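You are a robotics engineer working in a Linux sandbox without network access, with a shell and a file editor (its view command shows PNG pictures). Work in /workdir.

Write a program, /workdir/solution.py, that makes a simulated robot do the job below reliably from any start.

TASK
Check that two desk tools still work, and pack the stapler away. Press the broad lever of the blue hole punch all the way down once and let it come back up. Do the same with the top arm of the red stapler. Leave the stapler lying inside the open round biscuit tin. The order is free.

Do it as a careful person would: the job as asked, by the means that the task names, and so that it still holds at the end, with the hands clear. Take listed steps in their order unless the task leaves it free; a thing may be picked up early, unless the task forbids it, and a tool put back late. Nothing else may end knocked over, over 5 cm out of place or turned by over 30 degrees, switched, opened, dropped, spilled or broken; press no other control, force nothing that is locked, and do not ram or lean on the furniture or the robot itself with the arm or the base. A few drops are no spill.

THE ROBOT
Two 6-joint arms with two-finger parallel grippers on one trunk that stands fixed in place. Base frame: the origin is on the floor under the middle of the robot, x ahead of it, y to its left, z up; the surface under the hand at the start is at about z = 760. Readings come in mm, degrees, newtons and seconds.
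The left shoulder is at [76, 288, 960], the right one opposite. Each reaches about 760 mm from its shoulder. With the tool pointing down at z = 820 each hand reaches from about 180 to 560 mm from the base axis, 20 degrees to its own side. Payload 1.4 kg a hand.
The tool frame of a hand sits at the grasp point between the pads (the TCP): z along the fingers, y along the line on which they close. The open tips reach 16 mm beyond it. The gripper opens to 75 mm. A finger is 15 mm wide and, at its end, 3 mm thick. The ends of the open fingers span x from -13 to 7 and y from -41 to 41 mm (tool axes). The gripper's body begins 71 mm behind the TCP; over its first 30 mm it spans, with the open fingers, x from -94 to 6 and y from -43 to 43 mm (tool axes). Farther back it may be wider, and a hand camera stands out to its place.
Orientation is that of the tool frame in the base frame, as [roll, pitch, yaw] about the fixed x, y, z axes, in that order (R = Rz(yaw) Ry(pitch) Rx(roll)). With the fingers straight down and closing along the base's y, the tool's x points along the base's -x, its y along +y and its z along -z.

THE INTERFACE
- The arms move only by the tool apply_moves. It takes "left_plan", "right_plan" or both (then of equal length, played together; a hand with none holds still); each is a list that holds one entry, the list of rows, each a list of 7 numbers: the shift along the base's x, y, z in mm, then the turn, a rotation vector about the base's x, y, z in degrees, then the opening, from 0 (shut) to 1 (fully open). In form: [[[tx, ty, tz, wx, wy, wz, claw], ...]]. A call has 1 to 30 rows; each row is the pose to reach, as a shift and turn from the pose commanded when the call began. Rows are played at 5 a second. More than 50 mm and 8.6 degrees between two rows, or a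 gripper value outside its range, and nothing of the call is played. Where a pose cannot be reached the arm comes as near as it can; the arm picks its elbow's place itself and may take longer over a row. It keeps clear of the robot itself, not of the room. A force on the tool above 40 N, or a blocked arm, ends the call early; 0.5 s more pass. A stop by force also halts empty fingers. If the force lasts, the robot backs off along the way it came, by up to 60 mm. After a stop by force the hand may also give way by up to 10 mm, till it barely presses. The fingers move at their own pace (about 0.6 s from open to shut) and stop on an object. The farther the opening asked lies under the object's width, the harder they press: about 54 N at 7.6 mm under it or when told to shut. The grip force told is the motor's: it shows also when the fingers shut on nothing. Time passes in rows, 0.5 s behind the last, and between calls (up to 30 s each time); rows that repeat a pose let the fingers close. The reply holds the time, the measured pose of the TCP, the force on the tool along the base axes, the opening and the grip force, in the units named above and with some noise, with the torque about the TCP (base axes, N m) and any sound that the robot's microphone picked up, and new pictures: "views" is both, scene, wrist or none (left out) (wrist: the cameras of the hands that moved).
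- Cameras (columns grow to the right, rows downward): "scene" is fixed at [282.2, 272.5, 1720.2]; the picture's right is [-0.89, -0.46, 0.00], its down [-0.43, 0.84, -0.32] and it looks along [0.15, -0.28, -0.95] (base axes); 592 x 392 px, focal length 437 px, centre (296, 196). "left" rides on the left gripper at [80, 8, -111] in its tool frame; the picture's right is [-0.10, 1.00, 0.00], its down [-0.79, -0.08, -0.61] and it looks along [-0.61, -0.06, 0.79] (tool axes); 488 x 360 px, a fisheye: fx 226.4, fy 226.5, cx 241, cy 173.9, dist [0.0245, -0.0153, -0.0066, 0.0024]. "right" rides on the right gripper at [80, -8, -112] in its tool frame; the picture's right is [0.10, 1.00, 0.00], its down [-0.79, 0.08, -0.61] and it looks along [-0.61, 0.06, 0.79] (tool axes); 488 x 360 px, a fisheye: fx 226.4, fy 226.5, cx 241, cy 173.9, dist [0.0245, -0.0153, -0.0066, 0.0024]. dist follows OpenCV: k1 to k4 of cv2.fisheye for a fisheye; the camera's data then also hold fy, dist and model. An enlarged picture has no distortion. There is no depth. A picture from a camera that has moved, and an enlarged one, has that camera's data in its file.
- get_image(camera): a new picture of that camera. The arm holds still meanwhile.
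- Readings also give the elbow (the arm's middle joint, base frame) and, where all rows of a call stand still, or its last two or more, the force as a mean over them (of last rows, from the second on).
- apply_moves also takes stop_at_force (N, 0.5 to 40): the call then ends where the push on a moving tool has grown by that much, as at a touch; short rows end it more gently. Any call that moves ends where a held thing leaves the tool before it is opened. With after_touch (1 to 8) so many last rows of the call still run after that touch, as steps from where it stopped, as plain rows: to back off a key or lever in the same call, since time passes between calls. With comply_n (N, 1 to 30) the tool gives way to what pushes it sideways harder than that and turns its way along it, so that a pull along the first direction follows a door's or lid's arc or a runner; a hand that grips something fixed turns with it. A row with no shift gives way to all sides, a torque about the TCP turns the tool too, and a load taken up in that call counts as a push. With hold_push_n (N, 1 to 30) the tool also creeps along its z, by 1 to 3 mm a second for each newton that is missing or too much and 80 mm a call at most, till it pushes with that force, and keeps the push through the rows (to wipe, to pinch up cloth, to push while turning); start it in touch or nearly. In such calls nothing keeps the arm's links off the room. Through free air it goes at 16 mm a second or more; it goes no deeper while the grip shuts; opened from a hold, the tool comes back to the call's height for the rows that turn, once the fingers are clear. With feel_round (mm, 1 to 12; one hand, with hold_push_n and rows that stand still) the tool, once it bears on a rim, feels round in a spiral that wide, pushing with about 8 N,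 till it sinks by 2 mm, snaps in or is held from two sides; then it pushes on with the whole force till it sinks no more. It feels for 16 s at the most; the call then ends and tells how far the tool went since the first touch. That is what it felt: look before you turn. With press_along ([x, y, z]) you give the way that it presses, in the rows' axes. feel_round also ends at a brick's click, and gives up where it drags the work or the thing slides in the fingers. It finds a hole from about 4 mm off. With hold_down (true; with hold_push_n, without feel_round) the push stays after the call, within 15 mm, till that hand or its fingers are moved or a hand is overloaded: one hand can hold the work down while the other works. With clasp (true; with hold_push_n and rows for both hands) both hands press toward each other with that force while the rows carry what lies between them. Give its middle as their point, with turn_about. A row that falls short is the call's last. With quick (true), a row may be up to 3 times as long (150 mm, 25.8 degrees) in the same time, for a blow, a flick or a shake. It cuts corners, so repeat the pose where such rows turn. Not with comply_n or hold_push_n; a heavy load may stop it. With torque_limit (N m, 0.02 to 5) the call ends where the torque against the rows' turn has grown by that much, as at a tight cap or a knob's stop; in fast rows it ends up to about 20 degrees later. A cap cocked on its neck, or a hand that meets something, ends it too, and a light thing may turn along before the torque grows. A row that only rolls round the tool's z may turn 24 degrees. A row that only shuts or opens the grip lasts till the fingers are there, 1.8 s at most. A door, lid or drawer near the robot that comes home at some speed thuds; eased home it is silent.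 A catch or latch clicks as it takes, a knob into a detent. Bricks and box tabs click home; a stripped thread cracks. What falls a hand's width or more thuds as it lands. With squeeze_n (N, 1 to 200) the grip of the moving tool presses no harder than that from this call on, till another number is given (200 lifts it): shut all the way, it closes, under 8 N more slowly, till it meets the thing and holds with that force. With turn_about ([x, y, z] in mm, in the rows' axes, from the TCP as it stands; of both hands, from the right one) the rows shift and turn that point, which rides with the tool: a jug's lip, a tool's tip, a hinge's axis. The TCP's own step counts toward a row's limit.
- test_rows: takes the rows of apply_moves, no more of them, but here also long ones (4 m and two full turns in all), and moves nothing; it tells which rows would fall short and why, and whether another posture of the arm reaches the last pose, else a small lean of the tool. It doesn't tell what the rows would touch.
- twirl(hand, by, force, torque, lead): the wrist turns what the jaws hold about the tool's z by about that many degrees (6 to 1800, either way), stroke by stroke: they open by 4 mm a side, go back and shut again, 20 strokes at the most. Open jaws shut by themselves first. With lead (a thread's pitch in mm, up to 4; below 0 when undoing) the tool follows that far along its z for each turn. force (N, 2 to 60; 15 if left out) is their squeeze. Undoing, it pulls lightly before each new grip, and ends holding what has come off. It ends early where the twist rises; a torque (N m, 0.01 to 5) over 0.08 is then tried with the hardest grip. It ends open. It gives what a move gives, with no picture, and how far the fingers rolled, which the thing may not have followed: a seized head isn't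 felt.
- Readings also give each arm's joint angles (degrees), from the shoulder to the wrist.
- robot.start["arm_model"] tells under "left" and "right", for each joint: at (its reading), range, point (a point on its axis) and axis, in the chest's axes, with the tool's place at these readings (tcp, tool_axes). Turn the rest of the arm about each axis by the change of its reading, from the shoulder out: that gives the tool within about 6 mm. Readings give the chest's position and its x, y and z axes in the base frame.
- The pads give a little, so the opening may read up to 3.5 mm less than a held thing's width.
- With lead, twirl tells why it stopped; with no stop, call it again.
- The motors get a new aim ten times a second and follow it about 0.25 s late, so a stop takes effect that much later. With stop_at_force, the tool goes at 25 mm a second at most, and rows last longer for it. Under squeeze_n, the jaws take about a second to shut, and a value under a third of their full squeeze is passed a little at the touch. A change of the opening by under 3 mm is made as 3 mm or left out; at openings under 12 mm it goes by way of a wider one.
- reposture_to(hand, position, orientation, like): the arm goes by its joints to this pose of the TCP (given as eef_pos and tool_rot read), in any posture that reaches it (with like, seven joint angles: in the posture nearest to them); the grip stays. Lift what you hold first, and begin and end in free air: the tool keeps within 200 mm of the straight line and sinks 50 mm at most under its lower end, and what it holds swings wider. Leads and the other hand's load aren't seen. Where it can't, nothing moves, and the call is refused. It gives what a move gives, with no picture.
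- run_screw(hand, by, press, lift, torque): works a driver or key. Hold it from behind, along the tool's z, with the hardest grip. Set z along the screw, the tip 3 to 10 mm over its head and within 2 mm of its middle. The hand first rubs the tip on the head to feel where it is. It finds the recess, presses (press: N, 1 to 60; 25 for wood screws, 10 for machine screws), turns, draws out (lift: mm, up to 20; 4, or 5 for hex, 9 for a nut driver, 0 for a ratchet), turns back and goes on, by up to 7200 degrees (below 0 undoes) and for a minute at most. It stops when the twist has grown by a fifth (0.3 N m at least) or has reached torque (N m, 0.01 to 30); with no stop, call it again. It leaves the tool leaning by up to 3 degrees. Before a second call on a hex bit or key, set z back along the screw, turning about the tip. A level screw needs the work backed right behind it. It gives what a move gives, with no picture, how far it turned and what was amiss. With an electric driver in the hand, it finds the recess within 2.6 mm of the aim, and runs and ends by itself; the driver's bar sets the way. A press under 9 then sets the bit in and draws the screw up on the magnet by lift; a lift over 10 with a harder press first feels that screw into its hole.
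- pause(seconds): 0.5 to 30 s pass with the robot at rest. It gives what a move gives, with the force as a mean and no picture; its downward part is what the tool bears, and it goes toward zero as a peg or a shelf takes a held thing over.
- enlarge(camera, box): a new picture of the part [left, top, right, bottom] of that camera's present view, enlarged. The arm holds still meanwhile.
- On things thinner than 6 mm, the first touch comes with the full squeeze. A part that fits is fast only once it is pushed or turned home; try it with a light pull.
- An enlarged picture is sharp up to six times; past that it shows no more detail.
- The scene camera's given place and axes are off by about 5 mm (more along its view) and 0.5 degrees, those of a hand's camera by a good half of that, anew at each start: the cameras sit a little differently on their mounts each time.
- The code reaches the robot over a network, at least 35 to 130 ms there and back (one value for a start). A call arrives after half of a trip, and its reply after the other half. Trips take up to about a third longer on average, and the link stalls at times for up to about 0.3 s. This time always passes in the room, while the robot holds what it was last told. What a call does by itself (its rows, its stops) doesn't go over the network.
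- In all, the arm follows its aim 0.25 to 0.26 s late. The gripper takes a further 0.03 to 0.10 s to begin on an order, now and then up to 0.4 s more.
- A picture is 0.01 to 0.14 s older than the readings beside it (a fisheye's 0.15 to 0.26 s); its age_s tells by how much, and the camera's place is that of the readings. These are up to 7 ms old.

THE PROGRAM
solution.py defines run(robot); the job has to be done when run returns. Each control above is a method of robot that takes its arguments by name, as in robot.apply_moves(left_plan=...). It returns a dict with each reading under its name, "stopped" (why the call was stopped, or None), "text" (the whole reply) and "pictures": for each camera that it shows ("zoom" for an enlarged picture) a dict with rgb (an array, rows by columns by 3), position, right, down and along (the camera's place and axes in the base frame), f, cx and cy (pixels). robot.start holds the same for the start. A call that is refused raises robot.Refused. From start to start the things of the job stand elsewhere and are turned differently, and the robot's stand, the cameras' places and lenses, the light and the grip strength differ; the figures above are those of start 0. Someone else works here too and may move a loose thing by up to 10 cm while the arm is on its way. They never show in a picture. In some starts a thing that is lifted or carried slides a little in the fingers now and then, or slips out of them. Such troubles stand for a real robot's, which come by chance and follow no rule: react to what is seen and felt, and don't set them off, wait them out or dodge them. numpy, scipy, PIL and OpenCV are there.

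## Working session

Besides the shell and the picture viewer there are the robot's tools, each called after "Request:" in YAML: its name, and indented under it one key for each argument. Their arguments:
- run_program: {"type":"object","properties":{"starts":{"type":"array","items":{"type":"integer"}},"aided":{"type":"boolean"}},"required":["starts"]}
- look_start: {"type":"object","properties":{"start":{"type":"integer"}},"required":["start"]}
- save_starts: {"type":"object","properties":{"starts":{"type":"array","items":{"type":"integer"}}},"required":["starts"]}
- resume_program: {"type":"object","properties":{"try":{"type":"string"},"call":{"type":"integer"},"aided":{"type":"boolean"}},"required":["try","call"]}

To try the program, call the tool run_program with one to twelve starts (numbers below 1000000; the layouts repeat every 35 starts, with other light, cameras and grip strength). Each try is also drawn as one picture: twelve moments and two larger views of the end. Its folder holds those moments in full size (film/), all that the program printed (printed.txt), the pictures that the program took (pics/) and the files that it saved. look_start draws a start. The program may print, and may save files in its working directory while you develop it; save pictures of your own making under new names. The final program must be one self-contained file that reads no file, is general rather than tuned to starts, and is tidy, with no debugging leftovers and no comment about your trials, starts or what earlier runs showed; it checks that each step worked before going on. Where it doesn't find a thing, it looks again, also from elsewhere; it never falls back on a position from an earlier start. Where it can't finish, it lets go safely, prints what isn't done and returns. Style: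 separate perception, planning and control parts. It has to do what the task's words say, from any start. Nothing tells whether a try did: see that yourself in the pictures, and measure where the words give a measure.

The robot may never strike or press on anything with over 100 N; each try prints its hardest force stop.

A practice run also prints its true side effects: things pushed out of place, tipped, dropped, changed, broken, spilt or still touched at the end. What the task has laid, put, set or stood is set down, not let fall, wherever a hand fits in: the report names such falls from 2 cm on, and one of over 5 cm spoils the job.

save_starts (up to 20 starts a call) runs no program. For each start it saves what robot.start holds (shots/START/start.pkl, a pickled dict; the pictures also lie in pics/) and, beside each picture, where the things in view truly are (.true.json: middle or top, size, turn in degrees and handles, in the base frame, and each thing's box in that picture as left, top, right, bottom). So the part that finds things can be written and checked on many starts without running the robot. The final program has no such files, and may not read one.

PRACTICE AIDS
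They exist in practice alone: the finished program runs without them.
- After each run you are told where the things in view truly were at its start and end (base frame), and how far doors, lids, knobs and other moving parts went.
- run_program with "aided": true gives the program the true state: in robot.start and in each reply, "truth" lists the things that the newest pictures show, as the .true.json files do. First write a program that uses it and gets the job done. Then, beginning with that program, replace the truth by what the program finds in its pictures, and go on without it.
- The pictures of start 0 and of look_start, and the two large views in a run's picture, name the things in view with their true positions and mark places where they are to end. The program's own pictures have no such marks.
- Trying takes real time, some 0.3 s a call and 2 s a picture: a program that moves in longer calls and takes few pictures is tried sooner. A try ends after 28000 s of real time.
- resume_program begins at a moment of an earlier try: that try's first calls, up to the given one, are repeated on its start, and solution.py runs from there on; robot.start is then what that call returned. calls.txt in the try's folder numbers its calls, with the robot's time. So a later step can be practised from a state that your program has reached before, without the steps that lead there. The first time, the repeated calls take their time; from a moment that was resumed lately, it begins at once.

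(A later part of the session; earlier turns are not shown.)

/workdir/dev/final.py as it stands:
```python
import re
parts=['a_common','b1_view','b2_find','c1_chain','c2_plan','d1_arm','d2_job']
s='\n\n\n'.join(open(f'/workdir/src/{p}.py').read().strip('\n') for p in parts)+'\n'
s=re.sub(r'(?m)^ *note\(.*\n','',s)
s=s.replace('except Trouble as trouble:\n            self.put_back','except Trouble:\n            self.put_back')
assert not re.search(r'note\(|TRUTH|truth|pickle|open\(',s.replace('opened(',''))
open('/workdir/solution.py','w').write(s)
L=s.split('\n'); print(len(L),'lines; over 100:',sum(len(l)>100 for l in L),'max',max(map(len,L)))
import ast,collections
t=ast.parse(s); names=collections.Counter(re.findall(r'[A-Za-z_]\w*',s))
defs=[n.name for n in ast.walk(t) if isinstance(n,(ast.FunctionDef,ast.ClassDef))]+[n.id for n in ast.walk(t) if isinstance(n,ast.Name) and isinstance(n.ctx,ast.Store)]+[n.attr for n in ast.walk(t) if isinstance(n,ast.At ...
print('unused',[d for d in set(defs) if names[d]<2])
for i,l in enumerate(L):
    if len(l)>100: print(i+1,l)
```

Request:
run_program:
  starts: [100,101,102,103,104,105,106,107,108,109]
  aided: true

```text
start 100: the program ran to its end; ended at 124 s after 99 calls; force stops 0; side effects: none; picture: runs/033_start100/film.png
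truly, at the start (base frame, mm): hole punch lever middle [480.0, -100.0, 818.0], turned to -0.0 degrees (shut 0.0, open 16.0); stapler arm middle [405.0, -352.0, 801.0], turned to -0.0 degrees (shut 0.0, open 9.0); stapler middle [405.0, -353.0, 776.0], turned 84.0 degrees; biscuit tin middle [444.0, 80.0, 802.0], turned -95.0 degrees; lid middle [470.0, 380.0, 777.0], turned -90.0 degrees; hole punch middle [490.0, -100.0, 779.0], turned -90.0 degrees
truly, at the end (base frame, mm): hole punch lever middle [480.0, -100.0, 818.0], turned to -0.0 degrees (shut 0.0, open 16.0); stapler arm middle [445.0, 87.0, 805.0], turned to -0.0 degrees (shut 0.0, open 9.0); stapler middle [446.0, 88.0, 780.0], turned -130.0 degrees; biscuit tin middle [444.0, 80.0, 802.0], turned -95.0 degrees; lid middle [470.0, 380.0, 777.0], turned -90.0 degrees
truly, parts that move: hole punch lever turns from 0 (shut) to 16 (open) degrees: -0 at the start, -0 to -0 on the way, -0 at the end; stapler arm turns from 0 (shut) to 9 (open) degrees: -0 at the start, -0 to -0 on the way, -0 at the end
Setback: dropped on purpose.
Done.

start 101: the program ran to its end; ended at 280 s after 193 calls; force stops 0; side effects: none; picture: runs/033_start101/film.png
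truly, at the start (base frame, mm): hole punch lever middle [480.0, 0.0, 818.0], turned to -0.0 degrees (shut 0.0, open 16.0); stapler arm middle [506.0, -180.0, 801.0], turned to -0.0 degrees (shut 0.0, open 9.0); stapler middle [505.0, -179.0, 776.0], turned -41.0 degrees; biscuit tin middle [489.0, 206.0, 802.0], turned -83.0 degrees; lid middle [470.0, 480.0, 777.0], turned -90.0 degrees; hole punch middle [490.0, 0.0, 779.0], turned -90.0 degrees; glue pot middle [705.0, 385.0, 783.0], turned -90.0 degrees; bone folder middle [704.0, 202.0, 763.0], turned -78.0 degrees; grey board middle [695.0, -155.0, 761.0], turned -4.0 degrees; ruler middle [680.0, -560.0, 761.0], turned -88.0 degrees; sponge middle [715.0, 530.0, 775.0]; eraser middle [680.0, 10.0, 766.0], turned -65.0 degrees; iron weight middle [828.0, -288.0, 799.0], turned -90.0 degrees; pencil middle [735.0, 25.0, 764.0], turned -96.0 degrees; foil sheet middle [824.0, 365.0, 761.0], its own corners [[776.0, 440.0, 761.0], [773.0, 291.0, 760.0], [873.0, 289.0, 760.0], [875.0, 439.0, 761.0]], 100% lying open
truly, at the end (base frame, mm): hole punch lever middle [480.0, 0.0, 818.0], turned to -0.0 degrees (shut 0.0, open 16.0); stapler arm middle [494.0, 206.0, 805.0], turned to -0.0 degrees (shut 0.0, open 9.0); stapler middle [496.0, 206.0, 780.0], turned 170.0 degrees; biscuit tin middle [489.0, 206.0, 802.0], turned -83.0 degrees; lid middle [470.0, 480.0, 777.0], turned -90.0 degrees; ruler middle [680.0, -560.0, 761.0], turned -88.0 degrees
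truly, parts that move: hole punch lever turns from 0 (shut) to 16 (open) degrees: -0 at the start, -0 to -0 on the way, -0 at the end; stapler arm turns from 0 (shut) to 9 (open) degrees: -0 at the start, -0 to 0.2 on the way, -0 at the end
Setback: the stapler is not where it was.
Setback: dropped on purpose.
Setback: the stapler has slid down in the fingers.
Done.

start 102: the program ran to its end; ended at 131 s after 97 calls; force stops 0; side effects: none; picture: runs/033_start102/film.png
truly, at the start (base frame, mm): hole punch lever middle [530.0, -100.0, 818.0], turned to -0.0 degrees (shut 0.0, open 16.0); stapler arm middle [488.0, -253.0, 801.0], turned to -0.0 degrees (shut 0.0, open 9.0); stapler middle [489.0, -253.0, 776.0], turned 159.0 degrees; biscuit tin middle [518.0, 101.0, 802.0], turned -172.0 degrees; lid middle [520.0, 380.0, 777.0], turned -90.0 degrees; hole punch middle [540.0, -100.0, 779.0], turned -90.0 degrees; grey board middle [745.0, -255.0, 761.0], turned -4.0 degrees; glue pot middle [755.0, 285.0, 783.0], turned -90.0 degrees; sponge middle [765.0, 430.0, 775.0]; eraser middle [730.0, -90.0, 766.0], turned -65.0 degrees; bone folder middle [754.0, 102.0, 763.0], turned -78.0 degrees
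truly, at the end (base frame, mm): hole punch lever middle [530.0, -100.0, 818.0], turned to -0.0 degrees (shut 0.0, open 16.0); stapler arm middle [520.0, 103.0, 805.0], turned to -0.0 degrees (shut 0.0, open 9.0); stapler middle [521.0, 104.0, 780.0], turned -140.0 degrees; biscuit tin middle [518.0, 101.0, 802.0], turned -172.0 degrees; lid middle [520.0, 380.0, 777.0], turned -90.0 degrees
truly, parts that move: hole punch lever turns from 0 (shut) to 16 (open) degrees: -0 at the start, -0 to -0 on the way, -0 at the end; stapler arm turns from 0 (shut) to 9 (open) degrees: -0 at the start, -0 to 0.4 on the way, -0 at the end
Setback: dropped on purpose.
Done.

start 103: the program ran to its end; ended at 134 s after 99 calls; force stops 0; side effects: none; picture: runs/033_start103/film.png
truly, at the start (base frame, mm): hole punch lever middle [530.0, -100.0, 818.0], turned to -0.0 degrees (shut 0.0, open 16.0); stapler arm middle [513.0, -398.0, 801.0], turned to -0.0 degrees (shut 0.0, open 9.0); stapler middle [514.0, -399.0, 776.0], turned 149.0 degrees; biscuit tin middle [542.0, 121.0, 802.0], turned -42.0 degrees; lid middle [520.0, 380.0, 777.0], turned -90.0 degrees; hole punch middle [540.0, -100.0, 779.0], turned -90.0 degrees
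truly, at the end (base frame, mm): hole punch lever middle [530.0, -100.0, 818.0], turned to -0.0 degrees (shut 0.0, open 16.0); stapler arm middle [542.0, 125.0, 805.0], turned to -0.0 degrees (shut 0.0, open 9.0); stapler middle [543.0, 126.0, 780.0], turned -139.0 degrees; biscuit tin middle [542.0, 121.0, 802.0], turned -42.0 degrees; lid middle [520.0, 380.0, 777.0], turned -90.0 degrees
truly, parts that move: hole punch lever turns from 0 (shut) to 16 (open) degrees: -0 at the start, -0 to -0 on the way, -0 at the end; stapler arm turns from 0 (shut) to 9 (open) degrees: -0 at the start, -0 to 0.2 on the way, -0 at the end
Setback: dropped on purpose.
Done.

start 104: the program ran to its end; ended at 164 s after 124 calls; force stops 0; side effects: none; picture: runs/033_start104/film.png
truly, at the start (base frame, mm): hole punch lever middle [480.0, -100.0, 818.0], turned to -0.0 degrees (shut 0.0, open 16.0); stapler arm middle [487.0, -295.0, 801.0], turned to -0.0 degrees (shut 0.0, open 9.0); stapler middle [486.0, -296.0, 776.0], turned 51.0 degrees; biscuit tin middle [435.0, 129.0, 802.0], turned 98.0 degrees; lid middle [470.0, 380.0, 777.0], turned -90.0 degrees; hole punch middle [490.0, -100.0, 779.0], turned -90.0 degrees
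truly, at the end (base frame, mm): hole punch lever middle [480.0, -100.0, 818.0], turned to -0.0 degrees (shut 0.0, open 16.0); stapler arm middle [439.0, 129.0, 805.0], turned to -0.0 degrees (shut 0.0, open 9.0); stapler middle [438.0, 128.0, 780.0], turned 51.0 degrees; biscuit tin middle [435.0, 129.0, 802.0], turned 98.0 degrees; lid middle [470.0, 380.0, 777.0], turned -90.0 degrees
truly, parts that move: hole punch lever turns from 0 (shut) to 16 (open) degrees: -0 at the start, -0 to -0 on the way, -0 at the end; stapler arm turns from 0 (shut) to 9 (open) degrees: -0 at the start, -0 to -0 on the way, -0 at the end
Setback: the stapler is not where it was.
Setback: the stapler has slid down in the fingers.
Done.

start 105: the program ran to its end; ended at 215 s after 154 calls; force stops 0; side effects: none; picture: runs/033_start105/film.png
truly, at the start (base frame, mm): hole punch lever middle [530.0, 0.0, 818.0], turned to -0.0 degrees (shut 0.0, open 16.0); stapler arm middle [505.0, -152.0, 801.0], turned to -0.0 degrees (shut 0.0, open 9.0); stapler middle [506.0, -151.0, 776.0], turned -153.0 degrees; biscuit tin middle [499.0, 232.0, 802.0], turned 10.0 degrees; lid middle [520.0, 480.0, 777.0], turned -90.0 degrees; hole punch middle [540.0, 0.0, 779.0], turned -90.0 degrees; glue pot middle [755.0, 385.0, 783.0], turned -90.0 degrees; bone folder middle [754.0, 202.0, 763.0], turned -78.0 degrees; grey board middle [745.0, -155.0, 761.0], turned -4.0 degrees; ruler middle [730.0, -560.0, 761.0], turned -88.0 degrees; sponge middle [765.0, 530.0, 775.0]
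truly, at the end (base frame, mm): hole punch lever middle [530.0, 0.0, 818.0], turned to -0.0 degrees (shut 0.0, open 16.0); stapler arm middle [502.0, 237.0, 805.0], turned to -0.0 degrees (shut 0.0, open 9.0); stapler middle [501.0, 237.0, 780.0], turned -11.0 degrees; biscuit tin middle [499.0, 232.0, 802.0], turned 10.0 degrees; lid middle [520.0, 480.0, 777.0], turned -90.0 degrees
truly, parts that move: hole punch lever turns from 0 (shut) to 16 (open) degrees: -0 at the start, -0 to -0 on the way, -0 at the end; stapler arm turns from 0 (shut) to 9 (open) degrees: -0 at the start, -0 to 1.1 on the way, -0 at the end
Setback: the stapler is not where it was.
Setback: dropped on purpose.
Done.

start 106: the program ran to its end; ended at 160 s after 127 calls; force stops 0; side effects: none; picture: runs/033_start106/film.png
truly, at the start (base frame, mm): hole punch lever middle [430.0, -50.0, 818.0], turned to -0.0 degrees (shut 0.0, open 16.0); stapler arm middle [375.0, -278.0, 801.0], turned to -0.0 degrees (shut 0.0, open 9.0); stapler middle [376.0, -279.0, 776.0], turned 121.0 degrees; biscuit tin middle [396.0, 162.0, 802.0], turned 50.0 degrees; lid middle [420.0, 430.0, 777.0], turned -90.0 degrees; hole punch middle [440.0, -50.0, 779.0], turned -90.0 degrees; glue pot middle [655.0, 335.0, 783.0], turned -90.0 degrees; grey board middle [645.0, -205.0, 761.0], turned -4.0 degrees; bone folder middle [654.0, 152.0, 763.0], turned -78.0 degrees; sponge middle [665.0, 480.0, 775.0]; eraser middle [630.0, -40.0, 766.0], turned -65.0 degrees; foil sheet middle [774.0, 315.0, 761.0], its own corners [[726.0, 390.0, 761.0], [723.0, 241.0, 760.0], [823.0, 239.0, 760.0], [825.0, 389.0, 761.0]], 100% lying open; iron weight middle [778.0, -338.0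, 799.0], turned -90.0 degrees; ruler middle [630.0, -610.0, 761.0], turned -88.0 degrees; cotton rag middle [646.0, 624.0, 770.0], its own corners [[684.0, 668.0, 761.0], [737.0, 605.0, 761.0], [581.0, 543.0, 761.0], [607.0, 651.0, 765.0]], 64% lying open; pencil middle [685.0, -25.0, 764.0], turned -96.0 degrees
truly, at the end (base frame, mm): hole punch lever middle [430.0, -50.0, 818.0], turned to -0.0 degrees (shut 0.0, open 16.0); stapler arm middle [396.0, 163.0, 805.0], turned to -0.0 degrees (shut 0.0, open 9.0); stapler middle [397.0, 165.0, 780.0], turned -131.0 degrees; biscuit tin middle [396.0, 162.0, 802.0], turned 50.0 degrees; lid middle [420.0, 430.0, 777.0], turned -90.0 degrees; ruler middle [630.0, -610.0, 761.0], turned -88.0 degrees; sponge middle [665.0, 480.0, 775.0]; cotton rag middle [646.0, 624.0, 770.0], its own corners [[684.0, 668.0, 761.0], [737.0, 605.0, 761.0], [581.0, 543.0, 761.0], [607.0, 651.0, 765.0]], 64% lying open; glue pot middle [655.0, 335.0, 783.0], turned -90.0 degrees
truly, parts that move: hole punch lever turns from 0 (shut) to 16 (open) degrees: -0 at the start, -0 to -0 on the way, -0 at the end; stapler arm turns from 0 (shut) to 9 (open) degrees: -0 at the start, -0 to -0 on the way, -0 at the end
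Setback: dropped on purpose.
Setback: stopped in row 6 (right hand): the held thing left the tool; the commanded pose is now the measured one.
Done.

start 107: the program ran to its end; ended at 134 s after 101 calls; force stops 0; side effects: none; picture: runs/033_start107/film.png
truly, at the start (base frame, mm): hole punch lever middle [430.0, 0.0, 818.0], turned to -0.0 degrees (shut 0.0, open 16.0); stapler arm middle [444.0, -128.0, 801.0], turned to -0.0 degrees (shut 0.0, open 9.0); stapler middle [443.0, -128.0, 776.0], turned -8.0 degrees; biscuit tin middle [405.0, 223.0, 802.0], turned -63.0 degrees; lid middle [420.0, 480.0, 777.0], turned -90.0 degrees; glue pot middle [655.0, 385.0, 783.0], turned -90.0 degrees; bone folder middle [654.0, 202.0, 763.0], turned -78.0 degrees; grey board middle [645.0, -155.0, 761.0], turned -4.0 degrees; hole punch middle [440.0, 0.0, 779.0], turned -90.0 degrees; sponge middle [665.0, 530.0, 775.0]; ruler middle [630.0, -560.0, 761.0], turned -88.0 degrees; eraser middle [630.0, 10.0, 766.0], turned -65.0 degrees; iron weight middle [778.0, -288.0, 799.0], turned -90.0 degrees; foil sheet middle [774.0, 365.0, 761.0], its own corners [[726.0, 440.0, 761.0], [723.0, 291.0, 760.0], [823.0, 289.0, 760.0], [825.0, 439.0, 761.0]], 100% lying open; pencil middle [685.0, 25.0, 764.0], turned -96.0 degrees
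truly, at the end (base frame, mm): hole punch lever middle [430.0, 0.0, 818.0], turned to -0.0 degrees (shut 0.0, open 16.0); stapler arm middle [408.0, 225.0, 805.0], turned to -0.0 degrees (shut 0.0, open 9.0); stapler middle [407.0, 225.0, 780.0], turned -10.0 degrees; biscuit tin middle [405.0, 223.0, 802.0], turned -63.0 degrees; lid middle [420.0, 480.0, 777.0], turned -90.0 degrees; ruler middle [630.0, -560.0, 761.0], turned -88.0 degrees; sponge middle [665.0, 530.0, 775.0]; glue pot middle [655.0, 385.0, 783.0], turned -90.0 degrees; cotton rag middle [646.0, 674.0, 770.0], its own corners [[684.0, 718.0, 761.0], [737.0, 655.0, 761.0], [581.0, 593.0, 761.0], [607.0, 701.0, 765.0]], 64% lying open
truly, parts that move: hole punch lever turns from 0 (shut) to 16 (open) degrees: -0 at the start, -0 to -0 on the way, -0 at the end; stapler arm turns from 0 (shut) to 9 (open) degrees: -0 at the start, -0 to -0 on the way, -0 at the end
Setback: the stapler has slid down in the fingers.
Done.

start 108: the program ran to its end; ended at 146 s after 113 calls; force stops 0; side effects: none; picture: runs/033_start108/film.png
truly, at the start (base frame, mm): hole punch lever middle [480.0, -50.0, 818.0], turned to -0.0 degrees (shut 0.0, open 16.0); stapler arm middle [408.0, -239.0, 801.0], turned to -0.0 degrees (shut 0.0, open 9.0); stapler middle [407.0, -238.0, 776.0], turned -63.0 degrees; biscuit tin middle [448.0, 159.0, 802.0], turned -124.0 degrees; lid middle [470.0, 430.0, 777.0], turned -90.0 degrees; hole punch middle [490.0, -50.0, 779.0], turned -90.0 degrees
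truly, at the end (base frame, mm): hole punch lever middle [480.0, -50.0, 818.0], turned to -0.0 degrees (shut 0.0, open 16.0); stapler arm middle [455.0, 161.0, 805.0], turned to -0.0 degrees (shut 0.0, open 9.0); stapler middle [454.0, 160.0, 780.0], turned 50.0 degrees; biscuit tin middle [448.0, 159.0, 802.0], turned -124.0 degrees; lid middle [470.0, 430.0, 777.0], turned -90.0 degrees
truly, parts that move: hole punch lever turns from 0 (shut) to 16 (open) degrees: -0 at the start, -0 to -0 on the way, -0 at the end; stapler arm turns from 0 (shut) to 9 (open) degrees: -0 at the start, -0 to -0 on the way, -0 at the end
Setback: dropped on purpose.
Setback: the stapler is not where it was.
Done.

start 109: the program ran to its end; ended at 224 s after 174 calls; force stops 0; side effects: none; picture: runs/033_start109/film.png
truly, at the start (base frame, mm): hole punch lever middle [430.0, 0.0, 818.0], turned to -0.0 degrees (shut 0.0, open 16.0); stapler arm middle [384.0, -142.0, 801.0], turned to -0.0 degrees (shut 0.0, open 9.0); stapler middle [385.0, -141.0, 776.0], turned -150.0 degrees; biscuit tin middle [475.0, 198.0, 802.0], turned 175.0 degrees; lid middle [420.0, 480.0, 777.0], turned -90.0 degrees; glue pot middle [655.0, 385.0, 783.0], turned -90.0 degrees; bone folder middle [654.0, 202.0, 763.0], turned -78.0 degrees; grey board middle [645.0, -155.0, 761.0], turned -4.0 degrees; hole punch middle [440.0, 0.0, 779.0], turned -90.0 degrees; sponge middle [665.0, 530.0, 775.0]; ruler middle [630.0, -560.0, 761.0], turned -88.0 degrees; eraser middle [630.0, 10.0, 766.0], turned -65.0 degrees; iron weight middle [778.0, -288.0, 799.0], turned -90.0 degrees; foil sheet middle [774.0, 365.0, 761.0], its own corners [[726.0, 440.0, 761.0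], [723.0, 291.0, 760.0], [823.0, 289.0, 760.0], [825.0, 439.0, 761.0]], 100% lying open; pencil middle [685.0, 25.0, 764.0], turned -96.0 degrees
truly, at the end (base frame, mm): hole punch lever middle [430.0, 0.0, 818.0], turned to -0.0 degrees (shut 0.0, open 16.0); stapler arm middle [480.0, 194.0, 805.0], turned to -0.0 degrees (shut 0.0, open 9.0); stapler middle [479.0, 195.0, 780.0], turned -11.0 degrees; biscuit tin middle [475.0, 198.0, 802.0], turned 175.0 degrees; lid middle [420.0, 480.0, 777.0], turned -90.0 degrees; ruler middle [630.0, -560.0, 761.0], turned -88.0 degrees; sponge middle [665.0, 530.0, 775.0]; glue pot middle [655.0, 385.0, 783.0], turned -90.0 degrees; cotton rag middle [646.0, 674.0, 770.0], its own corners [[684.0, 718.0, 761.0], [737.0, 655.0, 761.0], [581.0, 593.0, 761.0], [607.0, 701.0, 765.0]], 64% lying open
truly, parts that move: hole punch lever turns from 0 (shut) to 16 (open) degrees: -0 at the start, -0 to -0 on the way, -0 at the end; stapler arm turns from 0 (shut) to 9 (open) degrees: -0 at the start, -0 to 1.1 on the way, -0 at the end; front board turns from 90 (shut) to 0 (open) degrees: 0 at the start, 0 to 0 on the way, 0 at the end
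Setback: dropped on purpose.
Done.
```

```bash
cd /workdir; python3 dev/final.py >/dev/null; for d in $(ls -d runs/033_*); do echo $d; grep -E "DROP|TROUBLE" $d/notes.txt | sed 's/stopped in row.*measured one/left/' | cut -c1-150; done
```

```text
runs/033_start100
 30 DROP -5 [[408.00 -352.00 851.00] 83.00 1 [834.00 869.00]]
 32 TROUBLE in carry dropped on purpose 40.30 [[404.00 -394.00 776.00] 85.00 0 [760.00 792.00]]
runs/033_start101
 85 DROP 5 [[408.00 -110.00 897.00] 105.00 0 [881.00 913.00]]
 87 TROUBLE in carry dropped on purpose 39.50 [[417.00 -149.00 776.00] 107.00 0 [760.00 792.00]]
120 TROUBLE in carry the stapler has slid down in the fingers 35.10 [[423.00 -160.00 778.00] 107.00 2 [760.00 796.00]]
runs/033_start102
 30 DROP 2 [[490.00 -239.00 915.00] 162.00 2 [896.00 933.00]]
 32 TROUBLE in carry dropped on purpose 39.60 [[555.00 -265.00 776.00] 157.00 0 [760.00 792.00]]
runs/033_start103
 30 DROP 10 [[528.00 -173.00 924.00] -180.00 1 [908.00 941.00]]
 32 TROUBLE in carry dropped on purpose 39.10 [[583.00 -221.00 776.00] -149.00 0 [760.00 792.00]]
runs/033_start104
 47 TROUBLE in carry the stapler has slid down in the fingers 34.90 [[515.00 -263.00 777.00] 52.00 1 [760.00 793.00]]
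runs/033_start105
 88 DROP -6 [[423.00 -41.00 843.00] -94.00 1 [827.00 860.00]]
 90 TROUBLE in carry dropped on purpose 40.60 [[424.00 -40.00 776.00] -93.00 0 [760.00 792.00]]
runs/033_start106
 30 DROP 4 [[378.00 -216.00 915.00] 137.00 1 [897.00 932.00]]
 32 TROUBLE in carry dropped on purpose 38.10 [[433.00 -265.00 776.00] 137.00 0 [760.00 792.00]]
 61 TROUBLE in carry left 0.00 [[460.00 -290.00 776.00] 136.00 0 [760.00 792.00]]
runs/033_start107
 30 TROUBLE in carry the stapler has slid down in the fingers 34.80 [[443.00 -130.00 779.00] -9.00 0 [762.00 795.00]]
runs/033_start108
 31 DROP 2 [[406.00 -224.00 910.00] -58.00 2 [892.00 928.00]]
 33 TROUBLE in carry dropped on purpose 39.30 [[406.00 -220.00 776.00] -57.00 0 [760.00 792.00]]
runs/033_start109
 70 DROP -3 [[369.00 -172.00 865.00] -81.00 2 [848.00 882.00]]
 72 TROUBLE in carry dropped on purpose 40.30 [[379.00 -169.00 776.00] -87.00 0 [760.00 792.00]]
```

```bash
cd /workdir; python3 dev/final.py; cp solution.py dev/final_v3.py; rm -rf dev/src_v3; cp -r src dev/src_v3; awk '$1>=54 && $1<=62' runs/033_start106/notes.txt | grep -v miss | cut -c1-140; grep -n "patch_anywhere\|colour_patches\|\.upright\|WAYS_TO_LIE" src/*.py | cut -c1-150; for t in 17 22 23 24 25; do echo "== t$t"; head -c 700 dev/t$t.py; echo; done
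```

```text
1359 lines; over 100: 0 max 100
unused []
 55 closed 35.10 [0.8 0.9 1.3] [ 0.2 -0.  -0.4]
 57 sight stapler [ 0.6  0.3 -0.7 -0.3 -2.6 -0.5] 0.49
 57 held [ 0.9 -0.3 -0.2] 35.10 [[433.00 -265.00 776.00] 137.00 1 [760.00 792.00]]
 60 sight stapler [ 0.8 -0.5 -0.4 -0.2 -2.  -0.2] 0.42
 60 held [0.9 0.5 0.2] 35.10 [[431.00 -267.00 796.00] 137.00 3 [776.00 815.00]]
 61    [call 61 t=77.8] stopped in row 6 (right hand): the held thing left the tool; the commanded pose is now the measured one [stopped in 
 61 TROUBLE in carry stopped in row 6 (right hand): the held thing left the tool; the commanded pose is now the measured one 0.00 [[460.00 -
 62 SETBACK stopped in row 6 (right hand): the held thing left the tool; the commanded pose is now the measured one
src/b2_find.py:57:WAYS_TO_LIE = {PUNCH: [PUNCH], STAPLER: [STAPLER, toppled_stapler(1), toppled_stapler(-1)]}
src/b2_find.py:100:def colour_patches(view, tool, scale):
src/b2_find.py:108:def patch_anywhere(view, tool):
src/b2_find.py:111:    for patch in colour_patches(view, tool, scale):
src/b2_find.py:125:    for patch in colour_patches(view, tool, scale):
src/b2_find.py:165:    patch = patch_anywhere(view, kind)
src/b2_find.py:175:    for tool, yaw in product(WAYS_TO_LIE[kind], yaws):
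src/c2_plan.py:58:    along, heading, tilt = combinations([-15.0, 0.0, 15.0] if stapler.upright else [-15.0],
src/c2_plan.py:60:    height = 34.0 + 0.13 * along if stapler.upright else np.full_like(along, 22.0)
src/c2_plan.py:68:    if not tool.upright:
src/d2_job.py:97:        arm, upright = self.arm, self.stapler.upright
src/d2_job.py:184:        patch = patch_anywhere(scene, kind)
src/d2_job.py:216:        note("survey", [np.r_[p[:2, 3], yaw_of(p)] for p in (punch.pose, stapler.pose, tin)], stapler.tool.upright)
== t17
from lib import *
D=[e for e in pickle.load(open('set1.pkl','rb')) if any(f[0]=='sight_tin' for f in e['fits'])]
def prep():
    out=[]
    for e in D:
        v,T=hand_view(e); h=e['args']['camera']; v.hide([finger_sections(e['o'][h+'_opening']).reshape(-1,3)],T)
        s=sight_tool(v,Placed(STAPLER,e['fits'][0][1][0][2],False),T,HELD_SPREAD); v.hide([STAPLER.corners],s.pose)
        true=np.array(e['T']['stapler']['centre'])-np.r_[e['T']['biscuit tin']['centre'][:2],760]
        out.append((e,v,T,transform(s.pose,[[0,0,16]])[0],true))
    return out
def evaluate(P,verbose=True,show=()):
    E=[];ims=[];ch=None
    for e,v,T,c,true in P:
        exp,piv,c0=e['fits'][1][1]; first=not c0.any
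== t22
from lib import *
import json
from multiprocessing import Pool
def scenes():
    out=[];TR={}
    for d in sorted(glob.glob('/workdir/shots/*'),key=lambda d:int(d.split('/')[-1])):
        n=int(d.split('/')[-1])
        for f in glob.glob(d+'/pics/*.true.json'):
            j=json.load(open(f)); j=j if isinstance(j,list) else next(v for v in j.values() if isinstance(v,list))
            for t in j: TR.setdefault(n%35,{})[t['name']]=t
        out.append(('s%d'%n,n,pickle.load(open(d+'/start.pkl','rb'))['pictures']['scene']))
    seen=set()
    for r in sorted(glob.glob('/workdir/runs/0*'))[::-1]:
        n=int(r.split('start')[-1])
        if n in seen: continue
        try: L=log(r.split('/
== t23
from lib import *
from multiprocessing import Pool
def one(a):
    name,n,pic,T=a; v=View(pic); out={}; P={}
    lev=np.array(T['hole punch lever']['centre'])
    for kind,c,yaw in ((PUNCH,lev+[10,0,0],180),(STAPLER,np.array(T['stapler']['centre']),T['stapler']['yaw']+180)):
        patch=patch_anywhere(v,kind)
        if patch is None: out[kind.name]='no patch'; continue
        m=v.at_height(np.argwhere(patch).mean(0)[::-1],45.0)
        if np.hypot(*(m-c)[:2])>60: out[kind.name]='WRONG patch %s'%(m-c)[:2].round(); 
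        p=locate_tool(v,kind)
        if p is None: out.setdefault(kind.name,'no fit'); continue
        e=np.hypot(*(place_of(p.pose)-c)[:2]); a=wrapped(yaw_of(p.pose)-yaw)
  
== t24
from lib import *
from multiprocessing import Pool
def one(r):
    L=log(r); out=[]
    for i,e in enumerate(L):
        if e['name']!='enlarge' or 'stapler' not in e['T']: continue
        v=View(e['o']['pictures']['zoom']); t=e['T']['stapler']
        if np.abs(v.pixels(np.array(t['centre']))-v.size/2).max()>0.15*v.size[0] or t['tilt']>30: continue
        S.NOTES.clear(); p=locate_tool(v,STAPLER); m=[float(l.split()[-1]) for l in S.NOTES]
        if p is None: out.append((r,i,None,m)); continue
        out.append((r,i,(np.hypot(*(place_of(p.pose)-t['centre'])[:2]),wrapped(yaw_of(p.pose)-t['yaw']-180),p.tool.upright,t['centre'][2]),m))
    return out
if __name__=='__main__':
    runs=[r.sp
== t25
from lib import *
import json,os
def from_file(n):
    j=json.load(open(f'/workdir/runs/023_start28/pics/{n}.json')); j['rgb']=cv2.imread(f'/workdir/runs/023_start28/pics/{n}.png')[...,::-1]; return View(j)
def tool_of(v):
    A=np.array([[0.10,1,0],[-0.79,0.08,-0.61],[-0.61,0.06,0.79]]); R=Rotation.from_matrix(v.axes.T@A).as_matrix(); return make_pose(v.origin-R@[80,-8,-112],R)
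if not os.path.exists('lev.pkl'):
    C=[]
    p=locate_tool(from_file('063_zoom'),STAPLER); ch=NO_CHANGE
    for n in ('068','071'):
        v=from_file(n+'_right'); T=tool_of(v); v.hide(finger_parts(66),T); s=sight_tool(v,p,make_pose(place_of(T)),RESTING_SPREAD,ch); ch=s.change
    v=from_file('092_right'); T=tool_
```

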